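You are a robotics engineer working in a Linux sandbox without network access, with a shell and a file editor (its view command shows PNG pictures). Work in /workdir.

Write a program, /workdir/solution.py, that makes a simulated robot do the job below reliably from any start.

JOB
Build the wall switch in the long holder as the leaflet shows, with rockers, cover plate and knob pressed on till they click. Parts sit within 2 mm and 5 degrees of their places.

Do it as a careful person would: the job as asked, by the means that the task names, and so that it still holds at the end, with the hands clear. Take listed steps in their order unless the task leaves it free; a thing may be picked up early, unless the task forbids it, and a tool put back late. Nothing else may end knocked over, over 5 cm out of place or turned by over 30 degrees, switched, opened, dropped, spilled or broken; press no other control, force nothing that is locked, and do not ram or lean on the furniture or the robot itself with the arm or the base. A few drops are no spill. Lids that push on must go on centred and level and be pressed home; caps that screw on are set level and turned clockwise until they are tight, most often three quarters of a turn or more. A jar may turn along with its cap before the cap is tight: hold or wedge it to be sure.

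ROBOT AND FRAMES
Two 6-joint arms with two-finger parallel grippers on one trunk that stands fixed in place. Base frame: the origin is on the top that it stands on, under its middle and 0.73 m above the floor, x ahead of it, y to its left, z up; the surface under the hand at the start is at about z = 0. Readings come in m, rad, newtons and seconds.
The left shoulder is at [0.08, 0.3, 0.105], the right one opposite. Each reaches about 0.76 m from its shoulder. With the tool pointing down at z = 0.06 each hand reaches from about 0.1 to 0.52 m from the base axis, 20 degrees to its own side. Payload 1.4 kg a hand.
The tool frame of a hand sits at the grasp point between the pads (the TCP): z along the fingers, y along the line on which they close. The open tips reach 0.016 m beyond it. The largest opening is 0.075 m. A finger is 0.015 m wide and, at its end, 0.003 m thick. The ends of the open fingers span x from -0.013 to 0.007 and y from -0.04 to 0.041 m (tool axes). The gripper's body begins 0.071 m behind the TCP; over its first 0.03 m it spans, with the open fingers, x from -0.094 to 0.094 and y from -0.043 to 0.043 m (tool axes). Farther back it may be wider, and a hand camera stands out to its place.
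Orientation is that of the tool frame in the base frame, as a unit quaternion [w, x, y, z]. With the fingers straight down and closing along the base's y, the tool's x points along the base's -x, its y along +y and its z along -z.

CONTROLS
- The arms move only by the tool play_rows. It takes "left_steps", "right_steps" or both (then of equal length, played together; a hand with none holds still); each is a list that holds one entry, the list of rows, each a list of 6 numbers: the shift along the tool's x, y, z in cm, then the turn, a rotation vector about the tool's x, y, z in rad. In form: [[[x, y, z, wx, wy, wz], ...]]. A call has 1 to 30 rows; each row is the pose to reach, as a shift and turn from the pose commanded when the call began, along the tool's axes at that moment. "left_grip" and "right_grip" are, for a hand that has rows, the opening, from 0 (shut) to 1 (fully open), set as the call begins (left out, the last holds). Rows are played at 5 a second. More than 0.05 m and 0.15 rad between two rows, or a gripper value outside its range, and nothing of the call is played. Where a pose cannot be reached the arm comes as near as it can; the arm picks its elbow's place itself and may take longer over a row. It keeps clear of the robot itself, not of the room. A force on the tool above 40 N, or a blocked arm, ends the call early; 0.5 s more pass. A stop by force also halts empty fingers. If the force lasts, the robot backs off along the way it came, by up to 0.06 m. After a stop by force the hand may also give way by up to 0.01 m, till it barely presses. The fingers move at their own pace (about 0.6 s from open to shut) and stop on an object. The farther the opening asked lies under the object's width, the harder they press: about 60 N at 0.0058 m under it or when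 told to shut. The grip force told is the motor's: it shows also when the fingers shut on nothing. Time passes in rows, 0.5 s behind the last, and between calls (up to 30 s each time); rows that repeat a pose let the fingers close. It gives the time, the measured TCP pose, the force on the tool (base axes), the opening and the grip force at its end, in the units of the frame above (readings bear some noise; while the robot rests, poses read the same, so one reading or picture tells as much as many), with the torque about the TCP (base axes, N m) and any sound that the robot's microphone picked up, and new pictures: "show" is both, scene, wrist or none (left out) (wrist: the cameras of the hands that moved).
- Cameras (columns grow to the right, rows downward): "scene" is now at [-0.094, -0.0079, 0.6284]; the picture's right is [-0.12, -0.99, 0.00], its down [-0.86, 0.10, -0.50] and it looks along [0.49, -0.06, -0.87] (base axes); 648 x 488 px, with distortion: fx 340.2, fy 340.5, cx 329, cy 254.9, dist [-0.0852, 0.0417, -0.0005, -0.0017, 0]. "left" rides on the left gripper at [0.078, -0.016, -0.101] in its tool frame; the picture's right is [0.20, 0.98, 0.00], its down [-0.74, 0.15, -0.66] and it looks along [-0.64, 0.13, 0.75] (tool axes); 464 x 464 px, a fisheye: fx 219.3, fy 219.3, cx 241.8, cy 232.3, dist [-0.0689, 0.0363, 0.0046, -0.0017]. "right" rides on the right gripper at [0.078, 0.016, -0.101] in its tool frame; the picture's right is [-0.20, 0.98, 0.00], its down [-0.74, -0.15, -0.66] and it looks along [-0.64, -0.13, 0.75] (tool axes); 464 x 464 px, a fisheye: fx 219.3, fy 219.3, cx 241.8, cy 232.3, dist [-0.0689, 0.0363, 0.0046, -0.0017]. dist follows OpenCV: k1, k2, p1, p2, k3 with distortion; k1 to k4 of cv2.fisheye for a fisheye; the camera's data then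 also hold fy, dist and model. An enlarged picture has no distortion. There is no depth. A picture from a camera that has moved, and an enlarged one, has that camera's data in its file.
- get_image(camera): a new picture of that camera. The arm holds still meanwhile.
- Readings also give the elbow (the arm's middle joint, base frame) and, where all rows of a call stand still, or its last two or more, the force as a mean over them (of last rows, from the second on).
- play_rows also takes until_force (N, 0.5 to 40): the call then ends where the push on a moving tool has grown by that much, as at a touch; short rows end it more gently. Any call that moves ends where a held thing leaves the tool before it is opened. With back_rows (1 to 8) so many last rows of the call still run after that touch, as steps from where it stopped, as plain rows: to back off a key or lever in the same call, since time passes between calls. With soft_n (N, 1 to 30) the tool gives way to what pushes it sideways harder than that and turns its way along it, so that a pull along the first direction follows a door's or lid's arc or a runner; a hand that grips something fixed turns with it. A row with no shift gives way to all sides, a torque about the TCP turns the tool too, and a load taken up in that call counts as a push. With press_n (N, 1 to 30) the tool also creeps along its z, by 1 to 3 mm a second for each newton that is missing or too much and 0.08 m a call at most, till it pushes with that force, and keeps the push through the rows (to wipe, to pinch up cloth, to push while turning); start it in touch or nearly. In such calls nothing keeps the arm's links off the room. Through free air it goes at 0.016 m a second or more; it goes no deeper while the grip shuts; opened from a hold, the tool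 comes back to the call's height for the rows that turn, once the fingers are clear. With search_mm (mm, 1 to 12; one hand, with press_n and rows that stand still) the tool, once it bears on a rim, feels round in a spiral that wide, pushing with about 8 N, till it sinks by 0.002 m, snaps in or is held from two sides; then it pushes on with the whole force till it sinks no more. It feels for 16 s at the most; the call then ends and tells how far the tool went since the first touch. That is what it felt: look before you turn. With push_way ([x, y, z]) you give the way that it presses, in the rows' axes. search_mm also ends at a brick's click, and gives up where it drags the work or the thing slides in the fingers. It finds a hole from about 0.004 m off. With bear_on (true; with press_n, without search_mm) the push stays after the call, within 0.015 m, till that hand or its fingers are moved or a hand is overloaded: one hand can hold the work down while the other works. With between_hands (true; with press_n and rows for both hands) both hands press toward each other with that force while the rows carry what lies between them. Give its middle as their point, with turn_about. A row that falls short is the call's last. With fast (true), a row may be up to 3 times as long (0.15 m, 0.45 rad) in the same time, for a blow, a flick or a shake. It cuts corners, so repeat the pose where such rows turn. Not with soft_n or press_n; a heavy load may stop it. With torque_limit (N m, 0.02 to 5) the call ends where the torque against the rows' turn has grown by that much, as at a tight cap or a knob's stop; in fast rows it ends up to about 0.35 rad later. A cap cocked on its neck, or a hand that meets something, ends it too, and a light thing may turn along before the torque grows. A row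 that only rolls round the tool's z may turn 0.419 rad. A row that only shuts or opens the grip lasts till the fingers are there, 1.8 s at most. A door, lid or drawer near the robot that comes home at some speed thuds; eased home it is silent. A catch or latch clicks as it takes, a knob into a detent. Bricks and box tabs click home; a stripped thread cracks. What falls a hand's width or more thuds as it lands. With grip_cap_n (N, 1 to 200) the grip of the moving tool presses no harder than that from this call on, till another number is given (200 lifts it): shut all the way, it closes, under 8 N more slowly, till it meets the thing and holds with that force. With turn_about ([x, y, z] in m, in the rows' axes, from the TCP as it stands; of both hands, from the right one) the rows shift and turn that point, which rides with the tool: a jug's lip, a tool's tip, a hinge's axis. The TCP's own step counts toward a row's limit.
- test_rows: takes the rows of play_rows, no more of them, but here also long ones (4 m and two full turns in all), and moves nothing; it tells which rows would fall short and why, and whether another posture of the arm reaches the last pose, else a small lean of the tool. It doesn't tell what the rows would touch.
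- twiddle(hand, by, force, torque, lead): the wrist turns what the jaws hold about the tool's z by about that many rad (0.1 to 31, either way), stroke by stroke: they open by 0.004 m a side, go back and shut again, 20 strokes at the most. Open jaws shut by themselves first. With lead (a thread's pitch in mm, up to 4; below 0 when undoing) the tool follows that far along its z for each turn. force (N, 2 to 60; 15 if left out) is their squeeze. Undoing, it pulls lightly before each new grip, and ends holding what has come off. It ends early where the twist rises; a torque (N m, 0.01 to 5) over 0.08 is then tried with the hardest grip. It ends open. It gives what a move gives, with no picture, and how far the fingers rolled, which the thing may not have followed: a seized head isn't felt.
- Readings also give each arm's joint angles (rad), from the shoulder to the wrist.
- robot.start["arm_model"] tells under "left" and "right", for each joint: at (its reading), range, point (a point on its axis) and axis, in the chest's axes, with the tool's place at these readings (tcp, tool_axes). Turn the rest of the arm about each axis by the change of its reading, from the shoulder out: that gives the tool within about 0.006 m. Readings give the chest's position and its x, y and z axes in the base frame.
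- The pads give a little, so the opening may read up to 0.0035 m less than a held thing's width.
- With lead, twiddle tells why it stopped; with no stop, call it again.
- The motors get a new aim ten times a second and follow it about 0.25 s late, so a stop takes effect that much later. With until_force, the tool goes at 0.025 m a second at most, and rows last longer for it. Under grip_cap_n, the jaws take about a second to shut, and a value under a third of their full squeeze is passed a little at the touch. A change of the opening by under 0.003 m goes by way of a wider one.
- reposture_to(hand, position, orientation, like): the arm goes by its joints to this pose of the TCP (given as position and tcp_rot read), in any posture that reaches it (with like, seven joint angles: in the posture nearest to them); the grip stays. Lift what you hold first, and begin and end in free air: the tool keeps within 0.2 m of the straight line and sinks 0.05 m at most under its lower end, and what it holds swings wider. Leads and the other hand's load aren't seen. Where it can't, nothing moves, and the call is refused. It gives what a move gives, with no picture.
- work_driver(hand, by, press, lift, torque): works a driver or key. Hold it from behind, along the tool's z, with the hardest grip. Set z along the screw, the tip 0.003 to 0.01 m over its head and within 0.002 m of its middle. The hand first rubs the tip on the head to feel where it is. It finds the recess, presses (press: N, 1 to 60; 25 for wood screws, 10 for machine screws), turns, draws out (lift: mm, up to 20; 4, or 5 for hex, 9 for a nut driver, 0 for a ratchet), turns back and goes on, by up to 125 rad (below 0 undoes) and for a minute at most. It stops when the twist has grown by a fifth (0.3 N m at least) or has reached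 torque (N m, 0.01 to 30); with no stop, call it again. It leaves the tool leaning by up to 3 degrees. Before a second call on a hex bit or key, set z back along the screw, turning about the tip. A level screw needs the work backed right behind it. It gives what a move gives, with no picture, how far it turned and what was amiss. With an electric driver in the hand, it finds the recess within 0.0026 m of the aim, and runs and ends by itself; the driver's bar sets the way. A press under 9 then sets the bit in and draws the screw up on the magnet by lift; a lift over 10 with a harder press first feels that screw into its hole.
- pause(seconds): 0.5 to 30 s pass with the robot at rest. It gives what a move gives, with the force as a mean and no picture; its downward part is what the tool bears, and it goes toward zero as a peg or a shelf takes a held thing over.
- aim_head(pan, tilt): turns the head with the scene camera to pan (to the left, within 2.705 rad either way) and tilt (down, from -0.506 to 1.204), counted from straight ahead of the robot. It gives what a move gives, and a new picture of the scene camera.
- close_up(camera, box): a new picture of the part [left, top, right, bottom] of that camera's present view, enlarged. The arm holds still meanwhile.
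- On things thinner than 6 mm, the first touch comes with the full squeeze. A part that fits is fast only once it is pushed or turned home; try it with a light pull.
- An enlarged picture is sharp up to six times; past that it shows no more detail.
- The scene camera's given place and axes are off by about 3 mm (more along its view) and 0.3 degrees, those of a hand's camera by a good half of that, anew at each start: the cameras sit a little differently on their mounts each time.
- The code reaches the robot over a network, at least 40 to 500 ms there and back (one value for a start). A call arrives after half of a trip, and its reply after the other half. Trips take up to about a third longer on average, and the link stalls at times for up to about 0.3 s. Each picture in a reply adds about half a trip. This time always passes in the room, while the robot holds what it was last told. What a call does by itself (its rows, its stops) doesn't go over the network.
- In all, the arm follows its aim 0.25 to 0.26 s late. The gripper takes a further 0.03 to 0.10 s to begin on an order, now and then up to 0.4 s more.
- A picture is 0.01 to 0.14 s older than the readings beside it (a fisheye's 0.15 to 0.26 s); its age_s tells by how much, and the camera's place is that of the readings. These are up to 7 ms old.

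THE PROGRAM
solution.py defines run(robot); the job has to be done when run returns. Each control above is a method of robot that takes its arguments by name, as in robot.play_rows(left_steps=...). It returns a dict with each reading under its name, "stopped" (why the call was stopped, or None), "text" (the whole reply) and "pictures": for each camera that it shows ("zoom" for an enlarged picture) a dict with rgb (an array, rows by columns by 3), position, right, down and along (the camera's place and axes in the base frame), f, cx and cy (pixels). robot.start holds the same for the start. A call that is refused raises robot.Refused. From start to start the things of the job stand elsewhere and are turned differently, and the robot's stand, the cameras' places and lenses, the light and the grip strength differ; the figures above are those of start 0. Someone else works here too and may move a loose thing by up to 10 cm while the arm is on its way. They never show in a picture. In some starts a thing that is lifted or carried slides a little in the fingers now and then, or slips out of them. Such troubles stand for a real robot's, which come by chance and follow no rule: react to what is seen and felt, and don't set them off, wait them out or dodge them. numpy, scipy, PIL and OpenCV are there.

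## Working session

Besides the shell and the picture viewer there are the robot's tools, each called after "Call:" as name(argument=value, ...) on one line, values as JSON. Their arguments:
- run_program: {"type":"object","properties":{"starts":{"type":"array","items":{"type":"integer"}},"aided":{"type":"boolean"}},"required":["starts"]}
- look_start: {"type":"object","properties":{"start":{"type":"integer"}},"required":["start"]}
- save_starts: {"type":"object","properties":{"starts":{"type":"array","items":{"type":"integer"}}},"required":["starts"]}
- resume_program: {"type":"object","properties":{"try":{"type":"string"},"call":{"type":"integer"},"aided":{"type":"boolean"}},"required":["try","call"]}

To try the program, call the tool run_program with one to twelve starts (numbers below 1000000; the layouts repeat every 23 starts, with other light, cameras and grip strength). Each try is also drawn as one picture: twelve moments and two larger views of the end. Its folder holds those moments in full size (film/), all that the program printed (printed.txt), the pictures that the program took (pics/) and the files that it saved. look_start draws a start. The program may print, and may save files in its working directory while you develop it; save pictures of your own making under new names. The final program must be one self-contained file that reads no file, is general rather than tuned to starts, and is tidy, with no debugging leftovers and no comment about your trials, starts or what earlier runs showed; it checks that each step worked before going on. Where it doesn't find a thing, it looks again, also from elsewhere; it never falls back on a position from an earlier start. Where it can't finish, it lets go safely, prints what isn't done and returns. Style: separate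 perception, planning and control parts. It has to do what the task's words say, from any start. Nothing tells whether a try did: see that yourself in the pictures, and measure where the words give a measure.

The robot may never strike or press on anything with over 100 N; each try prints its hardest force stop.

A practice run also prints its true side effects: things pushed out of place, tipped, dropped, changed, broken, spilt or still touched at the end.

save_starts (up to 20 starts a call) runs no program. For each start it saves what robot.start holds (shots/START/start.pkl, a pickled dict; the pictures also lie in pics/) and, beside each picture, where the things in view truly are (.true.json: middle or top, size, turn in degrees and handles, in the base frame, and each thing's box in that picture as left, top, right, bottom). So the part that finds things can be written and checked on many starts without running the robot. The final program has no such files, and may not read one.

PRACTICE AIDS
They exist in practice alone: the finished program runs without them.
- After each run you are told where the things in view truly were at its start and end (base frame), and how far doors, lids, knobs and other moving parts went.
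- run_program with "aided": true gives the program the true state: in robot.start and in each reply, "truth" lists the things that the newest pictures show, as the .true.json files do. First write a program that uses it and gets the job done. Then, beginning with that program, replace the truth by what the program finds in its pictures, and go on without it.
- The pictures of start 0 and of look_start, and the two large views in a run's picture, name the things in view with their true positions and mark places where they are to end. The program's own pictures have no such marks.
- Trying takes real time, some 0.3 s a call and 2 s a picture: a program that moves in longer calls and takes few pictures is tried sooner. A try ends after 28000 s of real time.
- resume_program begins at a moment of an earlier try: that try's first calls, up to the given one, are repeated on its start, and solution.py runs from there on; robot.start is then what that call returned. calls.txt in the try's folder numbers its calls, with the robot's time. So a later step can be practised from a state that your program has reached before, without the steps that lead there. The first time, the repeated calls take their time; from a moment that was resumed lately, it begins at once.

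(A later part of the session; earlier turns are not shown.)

```bash
cd /workdir; cat src/60_arm.py src/65_scout.py
```

```text
# ======================================================================================
# Control
# ======================================================================================

class Rig:
    """The robot's latest readings, the clicks that it has heard, and its cameras."""

    def __init__(self, robot):
        self.robot = robot
        self.readings = robot.start
        self.lenses = {name: View(picture) for name, picture in robot.start["pictures"].items()}
        self.clicks = 0

    def call(self, control, **arguments):
        try:
            return getattr(self.robot, control)(**arguments)
        except self.robot.Refused as refusal:
            raise Setback(f"{control} was refused: {refusal}") from refusal

    def act(self, control, **arguments):
        self.readings = self.call(control, **arguments)
        self.clicks += bool(re.search(r"heard:.*(snap|click)", self.readings["text"]))
        return self.readings

    def aim_head(self, point):
        """Turns the scene camera toward a point."""
        x, y, z = point - self.lenses["scene"].pose[:3, 3]
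        reply = self.act("aim_head", pan=float(np.clip(np.arctan2(y, x), -1.5, 1.5)),
                         tilt=float(min(np.arctan2(-z, np.hypot(x, y)), 1.2)))
        self.lenses["scene"] = View(reply["pictures"]["scene"])

    def close_up(self, camera, points):
        """An enlarged picture round points given in the camera's axes."""
        lens = self.lenses[camera]
        pixels = np.clip(lens.pixels(points), 0, (lens.width, lens.height))
        low, high = np.floor(pixels.min(axis=0)), np.ceil(pixels.max(axis=0))
        if (high - low).min() < 16:
            raise Setback(f"the {camera} camera does not look that way")
        return View(self.call("close_up", camera=camera, box=[int(n) for n in (*low, *high)])["pictures"]["zoom"])


class Arm:
    """One arm, moved in true poses: its readings corrected by what its camera has seen."""

    def __init__(self, rig, side):
        self.rig, self.side = rig, side
        start = rig.robot.start
        chest = rigid(np.array(start["chest axes"]).T, start["chest position"])
        self.linkage = Linkage(start["arm_model"][side], chest)
        self.error = ReadingError(self.linkage, self.angles)
        self.mount = inverse(self.read_pose) @ rig.lenses[side].pose
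        self.command = self.read_pose    # what the motors will read once they have followed their aim
        self.command_known = False
        self.calibrated = False
        self.fingers_support = 0.7       # how clearly the fingers were seen when the mount was measured
        self.held = None                 # the kind of part in the fingers
        self.hold = None                 # its pose in the tool's axes

    def reading(self, name):
        return self.rig.readings[f"{self.side}_{name}"]

    @property
    def angles(self):
        return np.array(self.reading("joint angles"))[Linkage.JOINTS]

    @property
    def opening(self):
        return self.reading("grip_width")

    @property
    def read_pose(self):
        w, x, y, z = self.reading("tcp_rot")
        return rigid(Rotation.from_quat([x, y, z, w]).as_matrix(), self.reading("position"))

    @property
    def tool(self):
        return nudged(self.read_pose, self.error.offset(self.angles))

    @property
    def camera(self):
        return self.tool @ self.mount

    @property
    def load(self):
        """The corners of the held part in the tool's axes."""
        return carry(self.hold, self.held.corners) if self.held else ()

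    def limbs(self, angles, radius):
        """Solids round the arm's straight pieces, from the foot to the fingers."""
        tool, joints, _ = self.linkage.forward(angles)
        chain = [*joints[:5], *carry(tool, [(-0.044, 0, -0.06), self.mount[:3, 3], (0, 0, -0.03)])]
        return [limb(start, end, radius) for start, end in zip(chain, chain[1:])]

    def slack(self, tool):
        return self.linkage.slack(self.error.as_read(tool))

    def play(self, poses, opening=None, **options):
        """Plays one row for each of these read poses, in as few calls as the robot allows."""
        if opening is not None:
            options[f"{self.side}_grip"] = float(np.clip(opening / WIDEST, 0, 1))
        while poses:
            offsets = (offset_of(inverse(self.command) @ pose) for pose in poses[:30])
            rows = [(offset * (100, 100, 100, 1, 1, 1)).tolist()
                    for offset in itertools.takewhile(lambda offset: np.linalg.norm(offset[3:]) < 2.9, offsets)]
            reply = self.rig.act("play_rows", **{f"{self.side}_steps": [rows]}, **options)
            self.error.follow(self.angles)
            self.command, poses = poses[len(rows) - 1], poses[len(rows):]
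            short = "out of reach" in reply["text"] and np.linalg.norm((self.command - self.read_pose)[:3, 3]) > 15 * MM
            if reply["stopped"] or short or "leant on" in reply["text"]:
                self.command, self.command_known = self.read_pose, False
                raise Setback(f"the {self.side} arm was stopped: {reply['stopped'] or 'it has no room there'}")

    def run_up(self, goal):
        """A read pose above a read goal from which every joint comes in one way, so that friction acts alike."""
        above = raised(goal, 9 * MM)
        angles = self.linkage.angles_for(above)
        if angles is None:
            return goal
        rates = self.linkage.rates(angles)
        swing = 0.028
        foot_turn = -swing * (rates[:3, 4] @ rates[:3, 0]) / (rates[:3, 0] @ rates[:3, 0])
        return nudged(above, rates @ (foot_turn, 0, 0, 0, swing, 0.03))

    def move(self, *tools, fine=False, **options):
        """Moves through free air by way of true tool poses, and learns how far the arm trails its aim."""
        *stations, goal = [self.linkage.eased(self.error.as_read(tool)) for tool in tools]
        poses = [self.command]
        for station in stations + [self.run_up(goal) if fine else goal]:
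            poses += steps_between(poses[-1], station, 40 * MM, 0.145)
        if fine:
            poses += poses[-1:] + steps_between(poses[-1], goal, 2 * MM, 0.145)
        trust = 0.6 if self.command_known and np.linalg.norm((goal - self.command)[:3, 3]) < 35 * MM else 1.0
        try:
            self.play(poses[1:] + [goal], **options)
        except Setback:
            self.back_off(poses)
            raise
        self.command, self.command_known = nudged(goal, trust * offset_of(inverse(goal) @ self.read_pose)), fine

    def back_off(self, way):
        """Goes back a little along the read poses of a way on which the arm was stopped."""
        here = self.read_pose
        distances = [np.linalg.norm(offset_of(inverse(here) @ pose) * (1, 1, 1, 0.1, 0.1, 0.1)) for pose in way]
        passed = [way[k] for k in range(np.argmin(distances)) if k == 0 or distances[k] > 30 * MM]
        if passed:
            with suppress(Setback):
                self.play(steps_between(here, passed[-1], 10 * MM, 0.1))

    def lift(self, height):
        self.command = self.command if self.command_known else self.read_pose
        self.move(*steps_between(self.tool, raised(self.tool, height), 12 * MM, 1.0))

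    def press(self, force, seconds, **options):
        """Creeps straight down till the hand pushes with a force."""
        down = self.tool[:3, :3].T @ -UP
        self.command_known = False
        self.play([self.command] * int(5 * seconds), press_n=force, push_way=down.tolist(), **options)
        self.command = self.read_pose
        self.error.loosen()

    def grip(self, opening):
        self.play([self.command], opening)

    def screens(self, margin=1.0 * MM):
        """What of the hand stands in its camera's way."""
        return [(solid.moved(inverse(self.mount)), margin) for solid in hand_solids(self.opening)]

    def close_up(self, point, radius):
        """An enlarged picture of a ball round a true point."""
        middle = carry(inverse(self.camera), point)
        view = self.rig.close_up(self.side, middle + radius * np.vstack([np.eye(3)[:2], -np.eye(3)[:2]]))
        view.pose = self.camera
        return view

    def find_fingers(self):
        """Measures where the camera sits relative to the fingertips."""
        view = self.close_up(carry(self.tool, (0, 0, 5 * MM)), 50 * MM)
        sureness = sureness_of(3 * MM, 3 * MM, 0.15 * DEG, 0.15 * DEG)
        fit = seek_shape(view, fingers_shape(self.opening), inverse(self.mount), sureness, 6 * MM)
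        if fit.support > self.fingers_support:
            self.mount, self.fingers_support = inverse(fit.pose), fit.support

    def sight(self, view, shape, pose, spread, screens=(), least=0.7):
        """Finds a resting thing in a picture and corrects the hand's pose by it.

        Returns the thing's pose, moved by its share of the mismatch, or None if it is not there.
        """
        tool_in_thing = inverse(pose) @ self.tool
        before = self.error.spread_at(tool_in_thing) + spread
        expected = inverse(self.camera) @ pose
        shift, yaw = np.sqrt(np.trace(before[:3, :3])), np.sqrt(before[5, 5])
        variants = [(0, 0, z, 0, 0, turn) for z in ((0, -4 * MM, 4 * MM) if before[2, 2] > (3 * MM) ** 2 else (0,))
                    for turn in ((0, -3.5 * DEG, 3.5 * DEG) if yaw > 1.5 * DEG else (0,))]
        fit = seek_shape(view, shape, expected, np.linalg.inv(before), 2 * MM + 2.5 * shift,
                         [*self.screens(), *screens], variants)
        if fit.support < least:
            return None
        surprise = offset_of(inverse(expected) @ fit.pose)
        self.error.correct(tool_in_thing, surprise, before, np.linalg.inv(np.linalg.inv(before) + fit.information))
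        view.pose = self.camera
        return nudged(pose, spread @ np.linalg.solve(before, surprise))

    def holds(self):
        """Whether the fingers still stand as wide as the part that they took."""
        return self.held is not None and abs(self.opening + MM - width_of(self.held, inverse(self.hold))) < 3.5 * MM

    def find_hold(self, view, hiding=()):
        """Measures how the held part sits in the fingers; it may have slid or swung between them."""
        squared = between_pads(self.hold)
        expected = inverse(self.mount) @ squared
        pivot = inverse(squared) @ rigid(shift=(0, 0, TIP - 4 * MM))
        to_part = transfer(pivot)
        firm, loose = (np.linalg.inv(to_part @ np.diag(np.square(spreads)) @ to_part.T) for spreads in (
            (0.2 * MM, 0.3 * MM, 0.3 * MM, 0.5 * DEG, 0.7 * DEG, 0.5 * DEG),
            (1.2 * MM, 0.4 * MM, 2.5 * MM, 0.8 * DEG, 6 * DEG, 0.6 * DEG)))
        screens = self.screens(0.3 * MM) + [(solid.moved(inverse(self.camera)), 0.0) for solid in hiding]
        slop = 0.3 * MM
        best = fit_shape(view, self.held.shape, expected, firm, None, screens, (2.5, 2, 1.5, 1, 1, 1), slop)
        for swings, reach, lead in (((0,), 4 * MM, 0.04), (range(-20, 21, 4), 8 * MM, 0.1),
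                                    (range(-46, 47, 4), 12 * MM, 0.15)):
            variants = [offset_of(pivot @ rigid((0, swing * DEG, 0)) @ inverse(pivot)) for swing in swings]
            fit = seek_shape(view, self.held.shape, expected, loose, reach, screens, variants, slop=slop)
            best = fit if fit.support > best.support + lead else best
            if best.support > 0.8:
                break
        if best.support < 0.62:
            raise Setback(f"the {self.held.name} cannot be made out in the fingers")
        self.hold = self.mount @ best.pose

    def lower_hold(self, drop):
        """Takes in that the held part is so much lower than it looked, and so farther along the line of sight."""
        ray = (self.hold - self.mount)[:3, 3]
        self.hold = rigid(shift=-ray * drop / (self.tool[2, :3] @ ray)) @ self.hold
class Scout:
    """Points the cameras at the bench to find the holder, the leaflet and the loose parts."""

    TILE = 0.23

    def __init__(self, rig, arms):
        self.rig, self.arms = rig, arms

    def scene_view(self, middle, half, height=20 * MM):
        """An enlarged scene picture of a square on the bench; the head turns if it has to."""
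        corners = box_corners((-half, -half, 0), (half, half, height)) + (*middle[:2], 0)
        lens = self.rig.lenses["scene"]
        inner = 0.3 * corners + 0.7 * corners.mean(axis=0)
        if not lens.shows(lens.pixels(carry(inverse(lens.pose), inner))).all():
            self.rig.aim_head(corners.mean(axis=0))
        return self.rig.close_up("scene", carry(inverse(self.rig.lenses["scene"].pose), corners))

    def screens(self, view):
        return [(solid.moved(inverse(view.pose)), 0.0) for arm in self.arms for solid in arm.limbs(arm.angles, 0.04)]

    def find_large(self, overview, kind):
        """The best sighting of a large thing: guessed from an overview and confirmed close up."""
        found = []
        for guess in find_parts(overview, [kind], (0.25, 0), 0.6, least=0.4)[:4]:
            middle, half = guess.pose[:2, 3], kind.radius + 20 * MM
            view = self.scene_view(middle, half)
            found += find_parts(view, [kind], middle, half, self.screens(view))
            if any(part.support > 0.8 for part in found):
                break
        return max(found, key=lambda part: part.support, default=None)

    def find_holder(self):
        """The holder's pose, with its label toward the robot."""
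        for aside in (0, 0.25, -0.25):
            self.rig.aim_head(np.array([0.26, aside, 0]))
            holder = self.find_large(self.rig.lenses["scene"], HOLDER)
            if holder:
                return holder.pose @ flat(yaw=np.pi * (holder.pose[0, 1] < 0))
        raise Setback("the holder was not found")

    def find_leaflet(self, holder):
        """The pose of the leaflet, which stands somewhere behind the holder."""
        behind = holder @ flat(0.02, 0.18)
        middle = carry(behind, (0, 0.07, 0.1))
        sureness = sureness_of(0.1, 1 * MM, 0.2 * DEG, 0.3)
        variants = [(0, y, 0, 0, 0, yaw * DEG) for y in (-0.04, 0, 0.04) for yaw in np.arange(-12, 12.1, 1.5)]
        for half in (0.28, 0.36):
            view = self.scene_view(middle, half, 0.22)
            screens = self.screens(view)
            rough = seek_shape(view, LEAFLET, inverse(view.pose) @ behind, sureness, 0.12, screens, variants, tries=8)
            columns = [seek_shape(view, LEAFLET, rough.pose @ flat(0.134 * column), sureness, 0.015, screens)
                       for column in (-1, 0, 1)]
            fit = max(columns, key=lambda fit: fit.support * fit.share)
            if fit.support > 0.5:
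                return grounded(view, fit.pose)
            self.rig.aim_head(middle)
        raise Setback("the leaflet was not found")

    def scan_from_head(self, bench):
        """Lists the loose parts that the scene camera shows."""
        kinds = list(dict.fromkeys(seat.kind for seat in bench.empty))
        self.rig.aim_head(carry(bench.holder, (0, -0.06, 0)))
        overview = self.rig.lenses["scene"]
        found = [part for kind in kinds if kind.large and (part := self.find_large(overview, kind))]
        for step in itertools.product(np.arange(-2, 3), np.arange(-2.5, 3)):
            middle = carry(bench.holder, (0, -0.03, 0))[:2] + self.TILE * np.array(step)
            if bench.covers(middle, 0.3 * self.TILE):
                half = self.TILE / 2 + 25 * MM
                found += find_parts(self.scene_view(middle, half), [k for k in kinds if not k.large], middle, half)
        bench.note(found)

    @staticmethod
    def scan_from_hand(bench, arm, kinds, steps=((0, 0),)):
        """Looks for parts in squares round the spot under a hand's camera; whether one more was found."""
        known = len(bench.loose)
        for ahead, aside in steps:
            middle = carry(arm.tool, (0.05 + 0.1 * ahead, 0.11 * aside, 0)) * (1, 1, 0)
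            view = arm.close_up(middle, 0.14)
            bench.note(find_parts(view, [way for kind in kinds for way in stances(kind)], middle, 0.15, arm.screens()))
            if len(bench.loose) > known:
                return True
        return False
```

```bash
cd /workdir; cat src/70_fitter.py
```

```text
class Builder:
    """Carries out the leaflet's steps and checks each of them."""

    ATTEMPTS = 14
    AROUND = ((0, 0), (0, 1), (0, -1), (-1, 1), (-1, -1), (1, 0))
    FIXED = spread_of(0.01 * MM, 0.01 * MM, 0.01 * DEG, 0.01 * DEG)

    def __init__(self, robot):
        self.rig = Rig(robot)
        self.arms = [Arm(self.rig, side) for side in HANDS]
        self.scout = Scout(self.rig, self.arms)
        self.bench = self.planner = None
        self.resting = set()

    # Finding things ---------------------------------------------------------------------

    def survey(self):
        for arm in self.arms:
            arm.move(Planner.drawn_in(arm, raised_to(arm.tool, 0.15), 0.26))
            arm.find_fingers()
        holder = self.scout.find_holder()
        self.bench = Bench(holder, self.scout.find_leaflet(holder))
        self.planner = Planner(self.bench, self.arms)
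        self.search()

    def search(self):
        """Looks for the loose parts: from the head, and from the hands for those that it misses."""
        for arm in self.arms:
            self.rest(arm)
        self.scout.scan_from_head(self.bench)
        for bearings, arm in itertools.product(((70, 30), (-10, -50, -90)), self.arms):
            for lookout in self.planner.lookouts(arm, bearings, 0.27) if self.bench.missing else ():
                if self.bench.missing and self.bench.covers(lookout[:3, 3], 0.08):
                    self.wake(arm)
                    self.travel(arm, lookout, opening=WIDEST)
                    self.scout.scan_from_hand(self.bench, arm, self.bench.missing, self.AROUND)

    def look_around(self, arm, kind):
        """Looks for a part near where the hand is; whether one more was found."""
        self.travel(arm, self.planner.aloft(arm, raised_to(arm.tool, 0.12)), opening=WIDEST)
        return self.scout.scan_from_hand(self.bench, arm, [kind], self.AROUND)

    def locate(self, arm, part):
        """Finds a loose part under the hand again."""
        doubt = np.sqrt(np.trace(arm.error.spread_at(inverse(part.pose) @ arm.tool)[:2, :2]))
        view = arm.close_up(carry(part.pose, part.kind.size * UP / 2), part.kind.radius + 16 * MM + 2 * doubt)
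        screens = [(solid.moved(inverse(arm.camera)), 0.0) for solid in self.bench.assembly]
        pose = arm.sight(view, part.kind.shape, part.pose, spread_of(2.5 * MM, 0.2 * MM, 0.05 * DEG, 2 * DEG), screens)
        if pose is None:
            self.bench.loose.remove(part)
            self.look_around(arm, part.kind)
            raise Setback(f"the {part.kind.name} is not where it was seen")
        part.pose = pose

    def sight_assembly(self, arm, view, origin, hiding=()):
        """Corrects a hand's pose by the holder and the parts in it."""
        group = Group((seat.kind.shape, inverse(origin) @ seat.pose, 1.0) for seat in self.bench.filled)
        screens = [(solid.moved(inverse(arm.camera)), 0.7 * MM) for solid in hiding]
        if arm.sight(view, group, origin, self.FIXED, screens, least=0.55) is None:
            raise Setback("the holder cannot be made out from the hand")

    def refine(self, arm, view, seat, hiding=()):
        """Measures where in its play a fitted part sits."""
        others = [solid for other in self.bench.filled[self.bench.filled.index(seat) + 1:]
                  for solid in other.kind.solids(other.pose)]
        screens = arm.screens() + [(solid.moved(inverse(view.pose)), 0.4 * MM) for solid in [*hiding, *others]]
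        sureness = sureness_of(0.4 * MM, 0.01 * MM, 0.01 * DEG, 0.4 * MM / seat.kind.radius)
        to_camera = inverse(view.pose)
        fit = fit_shape(view, seat.kind.shape, to_camera @ seat.place, sureness, to_camera @ seat.pose, screens,
                        blurs=(2, 1.5, 1, 1))
        if fit.support > 0.6 and fit.share > 0.35:
            shift = view.pose @ fit.pose @ inverse(seat.pose)
            for other in self.bench.filled:
                if seat in other.stack:
                    other.pose = shift @ other.pose

    def watch(self, leg, seat, refine=False):
        """How far the held part is from its place, as six numbers in the seat's axes."""
        arm = leg.arm
        self.check_hold(arm)
        view = arm.close_up((arm.tool @ arm.hold)[:3, 3], max(52 * MM, seat.kind.radius + 20 * MM))
        arm.find_hold(view, self.bench.assembly)
        self.sight_assembly(arm, view, seat.place, seat.kind.solids(arm.tool @ arm.hold))
        for lower in seat.base.stack[1:] if refine else ():
            self.refine(arm, view, lower, seat.kind.solids(arm.tool @ arm.hold))
        return offset_of(inverse(seat.place) @ arm.tool @ arm.hold @ inverse(leg.turn))

    # Moving -----------------------------------------------------------------------------

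    def travel(self, arm, goal, **options):
        routes = (self.planner.route(arm, goal, margins) for margins in Planner.MARGINS)
        route = next(filter(None, routes), None)
        if route is None:
            raise Setback(f"the {arm.side} arm has no clear way")
        self.resting.discard(arm)
        arm.move(*route, **options)

    def rest(self, arm):
        if arm not in self.resting:
            self.travel(arm, self.planner.rest_poses[arm])
            self.resting.add(arm)

    def wake(self, arm):
        """Clears the other arm away; the first time, measures this arm's error on the holder."""
        for other in self.arms:
            if other is not arm:
                self.rest(other)
        if not arm.calibrated:
            self.travel(arm, self.planner.facing(arm, self.bench.holder[:3, 3]), opening=WIDEST)
            arm.calibrated = True
            if arm.fingers_support < 0.88:
                arm.find_fingers()
            self.sight_assembly(arm, arm.close_up(self.bench.holder[:3, 3], 0.13), self.bench.holder)

    # Handling ---------------------------------------------------------------------------

    @staticmethod
    def check_hold(arm):
        if not arm.holds():
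            raise Setback(f"the {arm.held.name} is not in the fingers")

    def fetch(self, leg):
        """Picks a loose part up."""
        arm, part = leg.arm, leg.part
        self.wake(arm)
        hover = part.kind.size[2] - part.kind.tips_mm * MM + 20 * MM
        try:
            self.travel(arm, self.planner.aloft(arm, part.pose @ leg.grasp), opening=leg.opening, fine=True)
            self.locate(arm, part)
            arm.move(*steps_between(arm.tool, raised(part.pose @ leg.grasp, hover), 12 * MM, 1.0), fine=True)
            self.locate(arm, part)
            self.grab(leg)
        except Setback:
            part.failed_grasps.append((arm.side, leg.grasp))
            raise
        self.bench.loose.remove(part)
        arm.lift(24 * MM)
        self.check_hold(arm)

    def grab(self, leg):
        """Lowers the open fingers round a part and shuts them."""
        arm, part = leg.arm, leg.part
        for patience in (1, 1, 1.3, 1.7, 2.2):
            arm.move(part.pose @ leg.grasp, fine=True)
            self.locate(arm, part)
            miss = offset_of(inverse(part.pose) @ arm.tool @ inverse(leg.grasp))
            if (np.abs(miss) < patience * np.array([2 * MM, 2 * MM, 1 * MM, 1.5 * DEG, 3 * DEG, 2.5 * DEG])).all():
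                break
        else:
            raise Setback(f"the fingers did not get round the {part.kind.name}")
        arm.grip(0)
        arm.held, arm.hold = part.kind, between_pads(inverse(arm.tool) @ part.pose)

    def bring(self, arm, pose):
        """Carries the held part high over a pose, and sees how it sits in the fingers before it comes down."""
        self.travel(arm, self.planner.aloft(arm, pose @ inverse(arm.hold)))
        self.check_hold(arm)
        with suppress(Setback):
            arm.find_hold(arm.close_up((arm.tool @ arm.hold)[:3, 3], max(52 * MM, arm.held.radius + 25 * MM)))

    def over_seat(self, leg, seat, height, aside=(0, 0)):
        """The tool pose that has the held part at a height over its place."""
        grasp = leg.turn @ inverse(leg.arm.hold)
        slid = np.abs(offset_of(leg.grasp @ leg.arm.hold))
        if slid[2] > 4.5 * MM or slid[4] > 12 * DEG or leg.arm.slack(raised(seat.place @ grasp, height)) < 0:
            raise Setback(f"the {seat.kind.name} has shifted too far in the fingers")
        return seat.place @ flat(*aside, height) @ grasp

    def line_up(self, leg, seat, aside):
        """Brings the held part to rest just above what guides it."""
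        height = (seat.kind.entry_mm + 3) * MM
        turn = min(1.5 * DEG, 0.45 * MM / seat.kind.radius)
        for patience in (1, 1.2, 1.5, 1.8, 2.2, 2.6, 3.5):
            leg.arm.move(self.over_seat(leg, seat, height, aside), fine=True)
            miss = self.watch(leg, seat) - (*aside, height, 0, 0, 0)
            if (np.abs(miss) < patience * np.array([0.6 * MM, 0.6 * MM, 2 * MM, DEG, DEG, turn])).all():
                return
        raise Setback(f"the {seat.kind.name} could not be lined up")

    def push_home(self, leg, seat, clicks):
        """Lowers the lined-up part, and presses harder only once it is nearly home; whether it went in."""
        arm, kind = leg.arm, seat.kind
        for force, seconds, near in ((4, 1.6 + kind.entry_mm / 9, 1.8 * MM), (10, 1.6, 3 * MM), (20, 2, 3.4 * MM)):
            arm.press(force, seconds)
            if kind.clicks and self.rig.clicks > clicks:
                return True
            miss = self.watch(leg, seat)
            height = miss[2] + np.abs(miss[3:5]) @ kind.size[1::-1] / 2
            if not kind.clicks and height < near:
                return True
            if height > min(kind.entry_mm - 1, 7) * MM:
                over_rim = miss[2] - kind.entry_mm * MM
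                if not kind.clicks and not kind.large and 0.8 * MM < over_rim < 4 * MM:
                    arm.lower_hold(0.7 * over_rim)
                return False
        return kind.clicks and height < 0.8 * MM

    def insert(self, leg, seat):
        """Takes the held part to its seat and fits it."""
        arm, hover, clicks = leg.arm, (seat.kind.entry_mm + 22) * MM, self.rig.clicks
        self.bring(arm, raised(seat.place, hover) @ leg.turn)
        arm.move(self.over_seat(leg, seat, hover), fine=True)
        for aside in np.array([(0, 0), (0, 0), (-0.8, 0), (0.8, 0), (0, 0.7), (0, -0.7)]) * MM:
            self.watch(leg, seat, refine=True)
            self.line_up(leg, seat, aside)
            if self.push_home(leg, seat, clicks):
                return
            arm.lift(12 * MM + (raised(seat.place, seat.kind.entry_mm * MM) - arm.tool @ arm.hold)[2, 3])
        raise Setback(f"the {seat.kind.name} did not go in")

    @staticmethod
    def let_go(arm):
        arm.held = arm.hold = None
        arm.grip(min(WIDEST, arm.opening + 12 * MM))
        arm.lift(30 * MM)

    def inspect(self, arm, seat):
        """How far from its place a hand's camera shows a seat's part, as six numbers."""
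        view = arm.close_up(seat.place[:3, 3], max(60 * MM, seat.kind.radius + 20 * MM))
        self.sight_assembly(arm, view, seat.place, seat.kind.solids(seat.place))
        screens = arm.screens() + [(solid.moved(inverse(view.pose)), 0.0) for solid in self.bench.assembly]
        fit = seek_shape(view, seat.kind.shape, inverse(view.pose) @ seat.place,
                         sureness_of(0.5 * MM, 3 * MM, 3 * DEG, 1.5 * DEG), 6 * MM, screens, slop=0.3 * MM)
        if fit.support < 0.6:
            raise Setback(f"no {seat.kind.name} is seen in its place")
        return offset_of(inverse(seat.place) @ view.pose @ fit.pose)

    def check_seat(self, arm, seat):
        """Looks at a seat from a few heights; how far from its place its part sits, or None if none is seen."""
        misses = []
        for _ in range(3):
            with suppress(Setback):
                misses.append(self.inspect(arm, seat))
                if is_home(misses[-1]):
                    break
            arm.lift(15 * MM)
        return misses[-1] if misses else None

    def confirm(self, arm, seat):
        """Checks, with the hand clear, that a part has stayed where it was pressed; a click holds it there."""
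        miss = self.check_seat(arm, seat)
        if miss is not None and is_home(miss):
            seat.pose = seat.place @ flat(*np.clip(miss[:2], -0.4 * MM, 0.4 * MM))
        elif miss is not None and not seat.kind.clicks:
            self.bench.loose.append(Sighting(seat.kind, nudged(seat.place, miss), 1.0))
            raise Setback(f"the {seat.kind.name} sits askew")
        elif miss is None and self.look_around(arm, seat.kind):
            raise Setback(f"the {seat.kind.name} has come out again")
        else:
            seat.pose = seat.place

    def set_down(self, arm, place):
        """Stands the held part on the bench."""
        kind = arm.held
        self.bring(arm, place)
        arm.move(raised(place, 20 * MM) @ inverse(arm.hold))
        arm.move(raised(place, 6 * MM) @ inverse(arm.hold))
        arm.press(4, 2.4)
        pose = arm.tool @ arm.hold
        self.bench.note([Sighting(kind, flat(*pose[:2, 3], 0, yaw_of(pose)), 1.0)])
        self.let_go(arm)

    def recover(self):
        """After a setback: stands a part that is still held on the bench, or looks for one that has slipped out."""
        for arm in self.arms:
            if arm.holds():
                with suppress(Setback):
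                    arm.lift(20 * MM)
                self.set_down(arm, self.planner.parking_for(arm))
            elif arm.held:
                self.let_go(arm)
                self.find_fallen(arm, self.bench.empty[0])

    def find_fallen(self, arm, seat):
        """Looks for a part that has slipped out: on its seat if the hand was over that, else on the bench."""
        miss = self.check_seat(arm, seat) if apart(arm.tool, seat.place) < 30 * MM else None
        if miss is None:
            self.look_around(arm, seat.kind)
        else:
            self.bench.loose.append(Sighting(seat.kind, nudged(seat.place, miss), 1.0))

    # The job ----------------------------------------------------------------------------

    def advance(self, seat):
        """Does the next errand toward filling a seat."""
        leg = self.planner.next_leg(seat)
        if leg is None:
            self.search()
            leg = self.planner.next_leg(seat)
        if leg is None:
            raise Setback(f"no {seat.kind.name} was found within reach")
        self.fetch(leg)
        arm = leg.arm
        if leg.spot is not None:
            self.set_down(arm, leg.spot)
        elif arm.held.righted:
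            arm.held, arm.hold = arm.held.righted, arm.hold @ arm.held.righted_axes
            self.set_down(arm, self.planner.parking_for(arm))
        else:
            self.insert(leg, seat)
            self.let_go(arm)
            self.confirm(arm, seat)

    def fill(self, seat):
        for _ in range(self.ATTEMPTS):
            try:
                self.recover()
                self.advance(seat)
            except (Setback, ValueError, cv2.error) as setback:
                print(f"{seat.kind.name}: {setback}")
            if seat.pose is not None:
                return
        raise Setback(f"the {seat.kind.name} could not be fitted")

    def build(self):
        self.survey()
        for seat in self.bench.empty:
            self.fill(seat)

    def finish(self):
        """Leaves the hands empty and clear of the work."""
        for _ in range(3):
            with suppress(Setback):
                self.recover()
        for arm in self.arms if self.planner else ():
            with suppress(Setback):
                if arm.holds():
                    arm.press(3, 5)
                    self.let_go(arm)
                self.rest(arm)


def run(robot):
    builder = Builder(robot)
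    try:
        builder.build()
    except Setback as setback:
        print(f"Stopped: {setback}.")
    finally:
        builder.finish()
    left = builder.bench.empty if builder.bench else leaflet_steps(None)[1:]
    print("Not fitted: " + ", ".join(seat.kind.name for seat in left) if left else "The wall switch is built.")
```

```bash
cd /workdir; cat dev/hooks.py dev/p_tip.py dev/build.py dev/ed.py dev/lg.sh dev/st.py; ls runs | tail -20
```

```text
# debugging hooks, exec'd at the end of the program's namespace
import pickle, time, os, functools, traceback
np.set_printoptions(precision=2, suppress=True, linewidth=220)
STD=('clock','left_','right_','chest','head','left joints','right joints')
G={}
def o6(T):
    o=offset_of(T) if np.ndim(T)==2 else T; return np.r_[o[:3]*1000,o[3:]/DEG]
def log(*a): print(G['S'].n,G['S'].last['clock'],*a,file=G['log'],flush=True)
class Spy:
    def __init__(s,robot):
        s._r=robot; s.start=robot.start; s.Refused=robot.Refused; s.n=0; s.last=robot.start; s.truth={}; s.rec=open('rec.pkl','wb'); os.makedirs('dbg',exist_ok=True); s.f=open('calls.log','w')
    def __getattr__(s,name):
        if name.startswith('__'): raise AttributeError(name)
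        def call(**kw):
            try: r=getattr(s._r,name)(**kw)
            finally: s.n+=1
            if 'left_position' in r: s.last=r
            if r.get('truth'): s.truth=r['truth']
            extra=[l for l in r['text'].split('\n') if not l.startswith(STD)] if name not in('close_up','get_image') else []
            a={k:(f"{len(v[0])}x{np.round(v[0][-1],2).tolist()}" if k.endswith('steps') else np.round(v,2).tolist() if not isinstance(v,str) else v) for k,v in kw.items()}
            h='left' if 'left_steps' in kw else 'right' if 'right_steps' in kw else None
            print(s.n,s.last['clock'],name,a,(r[h+'_position'],r[h+'_wrist_force'],r[h+'_grip_width'],r[h+'_joint angles']) if h and name=='play_rows' else '',extra,file=s.f,flush=True)
            if (extra or r.get('stopped')) and name=='play_rows': log('   #',r.get('stopped') or '',' | '.join(extra)[:200])
            return r
        return call
def draw(view,shape,pose,screens,img):
    t=trace(view,shape,pose,screens)
    if len(t.index):
        for p,b in zip(t.pixels,match_edges(view,t,1.0)[1]): cv2.circle(img,(int(round(p[0]*8)),int(round(p[1]*8))),6,(0,255,0) if b>0.5 else (255,0,255),-1,cv2.LINE_AA,3)
    return img
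def dump(view): cv2.imwrite(f"dbg/{G['S'].n:03d}.jpg",cv2.putText(view.dbg.copy(),str(G['S'].n),(3,14),0,.5,(255,255,0))[...,::-1],[1,80])
def canvas(view):
    if not hasattr(view,'dbg'): view.dbg=view.rgb.copy()
    return view.dbg
NAMES={id(k.shape):k.name for k in (HOLDER,FRAME,BODY,DIMMER,SLIDER,RED_ROCKER,COVER,KNOB)}; NAMES[id(LEAFLET)]='leaflet'
_seek=seek_shape
def seek_shape(view,shape,exp,sure,reach,screens=(),*a,**k):
    f=_seek(view,shape,exp,sure,reach,screens,*a,**k); G.setdefault('sup',[]).append(round(f.support,2)); G['fit']=f; G['view']=view
    draw(view,shape,f.pose,screens,canvas(view)); dump(view)
    what=[(NAMES.get(id(m[0])),m[1]) for m in shape.members] if isinstance(shape,Group) else NAMES.get(id(shape),'fingers')
    pickle.dump(dict(n=G['S'].n,tag=G.get('tag'),what=what,exp=exp,sure=sure,reach=reach,screens=[(s.planes.astype('f4'),m) for s,m in screens],a=a,pose=f.pose,info=f.information,support=f.support,cam=view.pose,
        read={k:v for k,v in G['S'].last.items() if k.startswith(('left_','right_'))}),G['S'].rec); G['S'].rec.flush()
    return f
_find=find_parts
def find_parts(view,kinds,*a,**k):
    t=time.process_time(); r=_find(view,kinds,*a,**k); canvas(view)
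    if any(k.righted for k in kinds): pickle.dump(dict(pose=view.pose,kinds=[k.name for k in kinds if not k.righted],a=a[:2],screens=[(s.planes,m) for s,m in a[2]],truth=G['S'].truth),open(f"dbg/{G['S'].n:03d}.pkl",'wb'))
    for p in r: draw(view,p.kind.shape,inverse(view.pose)@p.pose,(),view.dbg)
    dump(view); log('   find',[brief(p) for p in r][:6]); return r
def st(k): return ('','/side','/inv','/end')[stances(k.upright).index(k)]
def brief(p): return f"{p.kind.name.split()[-1] if 'rocker' not in p.kind.name else p.kind.upright.name[:3]}{st(p.kind)} {p.pose[0,3]*1000:.0f},{p.pose[1,3]*1000:.0f}{',%.0f'%(yaw_of(p.pose)/DEG) if p.kind.righted else ''}{' z%.0f'%(p.pose[2,3]*1000) if p.pose[2,3]>.002 else ''} {p.support:.2f}"
def sups(): return G.pop('sup',[])
def hook(cls,name,after=None,before=None):
    if not hasattr(cls,name): return
    f=getattr(cls,name)
    def g(s,*a,**k):
        if before: before(s,*a,**k)
        old=G.get('tag'); G['tag']=name
        try: r=f(s,*a,**k)
        except Setback as e:
            if not getattr(e,'told',0): log('!! SETBACK in',name,':',e,sups()); e.told=1
            raise
        finally: G['tag']=old
        if after: after(s,r,*a,**k)
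        return r
    setattr(cls,name,g)
def legtext(l): return 'None' if l is None else f"{l.arm.side} {brief(l.part)} turn {yaw_of(l.grasp)/DEG:.0f} lean {np.arcsin(-l.grasp[2,0])/DEG:.0f} cant {np.arcsin(l.grasp[2,1])/DEG:.0f} open {l.opening*1000:.0f} cost {l.cost:.1f}"+(f" RELAY {o6(l.spot)[[0,1,5]].round()}" if l.spot is not None else '')
class Pk(pickle.Pickler):
    def persistent_id(s,o):
        if isinstance(o,Spy): return 'spy'
        if isinstance(o,Kind): return 'Kstances(%s)[%d]'%(next(n for n,v in globals().items() if v is o.upright),stances(o.upright).index(o))
        if isinstance(o,type) and globals().get(o.__name__) is o and o.__module__==Spy.__module__: return 'K'+o.__name__
class Up(pickle.Unpickler):
    def persistent_load(s,i): return G['S'] if i=='spy' else eval(i[1:])
def save(b):
    os.makedirs('state',exist_ok=True)
    for v in b.rig.lenses.values(): v.__dict__.pop('dbg',None)
    keep={k:(v.rgb,v.tone) for k,v in b.rig.lenses.items()}
    for v in b.rig.lenses.values(): v.rgb=v.tone=None
    r=b.rig.readings; b.rig.readings=None
    try: Pk(open(f"state/{G['S'].n}.pkl",'wb')).dump(b)
    finally:
        b.rig.readings=r
        for k,v in b.rig.lenses.items(): v.rgb,v.tone=keep[k]
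def truth_of(kind,near):
    T=[t for t in G['S'].truth if t['name']==kind.name]
    return min(((t['centre'],t['yaw'],t['tilt']) for t in T),key=lambda t:np.linalg.norm(t[0]-near[:3,3]),default='')
err=lambda a:o6(a.error.offset(a.angles)).round(1)
hook(Arm,'find_fingers',lambda s,r:log('fingers',s.side,r,s.mount[:3,3]*1000,sups()))
hook(Scout,'find_holder',lambda s,r:log('holder',o6(r)[[0,1,5]]))
hook(Scout,'find_leaflet',lambda s,r,h:log('leaflet',o6(inverse(h)@r)[[0,1,5]],sups()))
hook(Scout,'scan_from_head',lambda s,r,b,*a:log('HEAD SCAN',len(b.loose),[brief(p) for p in b.loose],'missing',[k.name for k in b.missing]))
hook(Builder,'search',lambda s,r,*a:log('SEARCHED',len(s.bench.loose),'missing',[k.name for k in s.bench.missing]))
hook(Builder,'fill',before=lambda s,seat:(log('==',s.bench.seats.index(seat),seat.kind.name),save(s)))
hook(Builder,'recover',before=lambda s:save(s))
hook(Planner,'next_leg',lambda s,r,seat:log('LEG',legtext(r),'%.1fs'%(time.process_time()-G['t'])),lambda *a:G.update(t=time.process_time()))
hook(Planner,'rest_pose',lambda s,r,a:log('rest',a.side,r[:3,3]))
hook(Builder,'wake',lambda s,r,a:G.get('sup') and log('wake',a.side,'err',err(a),sups()))
hook(Builder,'locate',lambda s,r,a,p,*_:log('  locate',sups(),'miss',o6(inverse(p.pose)@a.tool@inverse(G['leg'].grasp)).round(1),'moved',o6(inverse(G['p0'])@p.pose)[[0,1,5]].round(1),'jump',o6(inverse(G['t0'])@a.tool).round(1)),lambda s,a,p,*_:G.update(t0=a.tool,p0=p.pose))
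hook(Builder,'fetch',lambda s,r,l:log('  got',round(l.arm.opening*1000,1),'hold',o6(l.grasp@l.arm.hold).round(1),'err',err(l.arm)),lambda s,l:G.update(leg=l))
hook(Builder,'watch',lambda s,r,l,seat,**k:log('  watch',G['tag'],sups(),'miss',o6(r).round(1),'hold',o6(l.grasp@l.arm.hold).round(1),'jump',o6(inverse(G['t0'])@l.arm.tool).round(1),'Fz',l.arm.reading('wrist_force')[2]),lambda s,l,seat,**k:G.update(t0=l.arm.tool))
hook(Builder,'push_home',lambda s,r,l,seat,*_:log('  PUSH',seat.kind.name,r))
hook(Builder,'inspect',lambda s,r,a,seat:log('  CONFIRM' if r is not None else '  UNSEEN',seat.kind.name,sups(),o6(r).round(1) if r is not None else '',truth_of(seat.kind,seat.place)))
hook(Builder,'confirm')
hook(Planner,'parking_for',lambda s,r,a:log('  park',st(a.held),o6(r).round(),'lean %.0f'%(lean_of(r@inverse(a.hold))/DEG)))
hook(Builder,'bring',lambda s,r,a,p:log('  bring',sups(),'hold',o6(G['leg'].grasp@a.hold).round(1) if 'leg' in G else ''))
for _n in ('line_up','insert','set_down','advance','survey','finish','grab','look_around'): hook(Builder,_n)
hook(Builder,'set_down',lambda s,r,*a:log('  set down',sups()))
def _route(s,arm,goal,margin,_r=Planner.route):
    t=time.process_time(); r=_r(s,arm,goal,margin); t=time.process_time()-t
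    if r is None or t>1: log('   route',arm.side,goal[:3,3],margin,r and len(r),'%.1fs'%t)
    return r
Planner.route=_route
_run=run
def run(robot):
    G['S']=S=Spy(robot); G['log']=open('log.txt','w'); t=time.time()
    if 'state' in OPT:
        S.n=int(os.path.basename(OPT['state'])[:-4]); old=Up(open(OPT['state'],'rb')).load(); old.rig.readings=S.start
        Builder.__init__=lambda s,r:s.__dict__.update(old.__dict__); Builder.survey=lambda s:None
    if 'patch' in OPT: exec(open(OPT['patch']).read(),globals())
    try: _run(S)
    except BaseException: log('CRASH',traceback.format_exc()); raise
    log('END real %.0f cpu %.0f'%(time.time()-t,time.process_time()))
# practice harness: drop each small part tilted, then let the program stand it up again
def _build(b):
    b.survey(); rng=np.random.default_rng(int(abs(b.arms[0].mount[0,3])*1e7))
    for s in b.bench.seats[1:]: s.pose=s.place
    places={id(s):s.place for s in b.bench.seats[1:]}
    for s in b.bench.seats[1:]: s.pose=None
    Seat.place=property(lambda s:places[id(s)])
    for i in rng.permutation([2,5,6,9,10,13]):
        seat=b.bench.seats[i]; log('== TIP',seat.kind.name)
        try:
            leg=b.planner.next_leg(seat); b.fetch(leg); arm=leg.arm
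            spot=b.planner.parking_for(arm); b.bring(arm,spot)
            for k in range(50):
                t=raised(spot@inverse(arm.hold),rng.uniform(.04,.07))@rigid((rng.uniform(-.5,.5),rng.choice([-1,1])*rng.uniform(.5,.9),0))
                if arm.slack(t)>0.05 and b.planner.gaps(arm,t,WIDEST,b.planner.obstacles(arm,also=[b.planner.FLOOR])).min()>0.015: arm.move(t); break
            arm.grip(WIDEST); arm.held=arm.hold=None
            arm.move(raised(spot@leg.grasp,0.08)); b.look_around(arm,seat.kind)
        except Setback as e: log('!! harness',e); continue
        for k in range(5):
            tip=[p for p in b.bench.loose if p.kind.righted and p.kind.upright is seat.kind]
            if not tip: break
            b.bench.stock=lambda kind:tip
            try: b.advance(seat); b.look_around(G['leg'].arm,seat.kind) if 0 else b.scout.scan_from_hand(b.bench,G['leg'].arm,[seat.kind]) if G['leg'].arm.lift(0.04) is None else 0
            except Setback as e:
                log('!! righting',e)
                for a in b.arms:
                    if a.held:
                        with suppress(Setback): b.let_go(a); b.look_around(a,seat.kind)
            del b.bench.stock
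        log('== DONE',[brief(p) for p in b.bench.loose if p.kind.upright is seat.kind])
Builder.build=_build
Builder.search=lambda s,f=Builder.search:None if s.bench.loose else f(s)
def save(b): pass
"""python build.py [final|debug] -> solution.py"""
import glob,sys
parts=[open(f).read().strip('\n') for f in sorted(glob.glob('/workdir/src/*.py'))]
text='\n\n\n'.join(parts)+'\n'
mode=sys.argv[1] if len(sys.argv)>1 else 'debug'
if mode!='final':
    text+=f'\n\nimport sys; sys.path.insert(0,"/workdir/dev")\nexec(compile(open("/workdir/dev/hooks.py").read(),"hooks.py","exec"))\nOPT={dict(a.split("=",1) for a in sys.argv[2:])!r}\n'
open('/workdir/solution.py','w').write(text); print(mode,text.count('\n'),'lines')
import glob
def sub(old,new,count=1):
    """replace text in whichever src file has it"""
    hits=[f for f in sorted(glob.glob('/workdir/src/*.py')) if old in open(f).read()]
    assert len(hits)==1,(len(hits),old[:70])
    t=open(hits[0]).read(); assert t.count(old)==count,(t.count(old),old[:70]); open(hits[0],'w').write(t.replace(old,new))
def between(start,end,new):
    """replace from start up to (not including) end"""
    hits=[f for f in sorted(glob.glob('/workdir/src/*.py')) if start in open(f).read()]
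    assert len(hits)==1,(len(hits),start)
    t=open(hits[0]).read(); assert t.count(start)==1,start; i=t.index(start); j=t.index(end,i+1) if end else len(t)
    open(hits[0],'w').write(t[:i]+new+t[j:])
# lg.sh run from to
awk -v a=$2 -v b=$3 '$1>=a && $1<=b' /workdir/runs/$1/log.txt | cut -d' ' -f1,3- | sed -E 's/ +/ /g; s/\[ /[/g; s/ \]/]/g; s/\.( |\])/\1/g; s/-0( |\])/0\1/g; s/([ [-])0\./\1./g' | cut -c1-${4:-200}
"""load a saved state: b=state(run,n)"""
__name__='x'
exec(open('/workdir/dev/plan_all.py').read())
class Up(pickle.Unpickler):
    def persistent_load(s,i): return None if i=='spy' else eval(i[1:])
def state(run,n):
    b=Up(open(f'/workdir/runs/{run}/state/{n}.pkl','rb')).load()
    f=open(f'/workdir/runs/{run}/rec.pkl','rb')
    try:
        while True:
            r=pickle.load(f)
            if r['n']>n: break
            b.rig.readings=r['read']
    except EOFError: pass
    b.planner=Planner(b.bench,b.arms)
    return b
016_start44
016_start45
016_start51
017_start0
018_start35
018_start39
018_start46
018_start47
018_start48
018_start49
018_start50
018_start52
018_start53
018_start54
018_start56
018_start57
019_start3
019_start49
019_start52
019_start6
```

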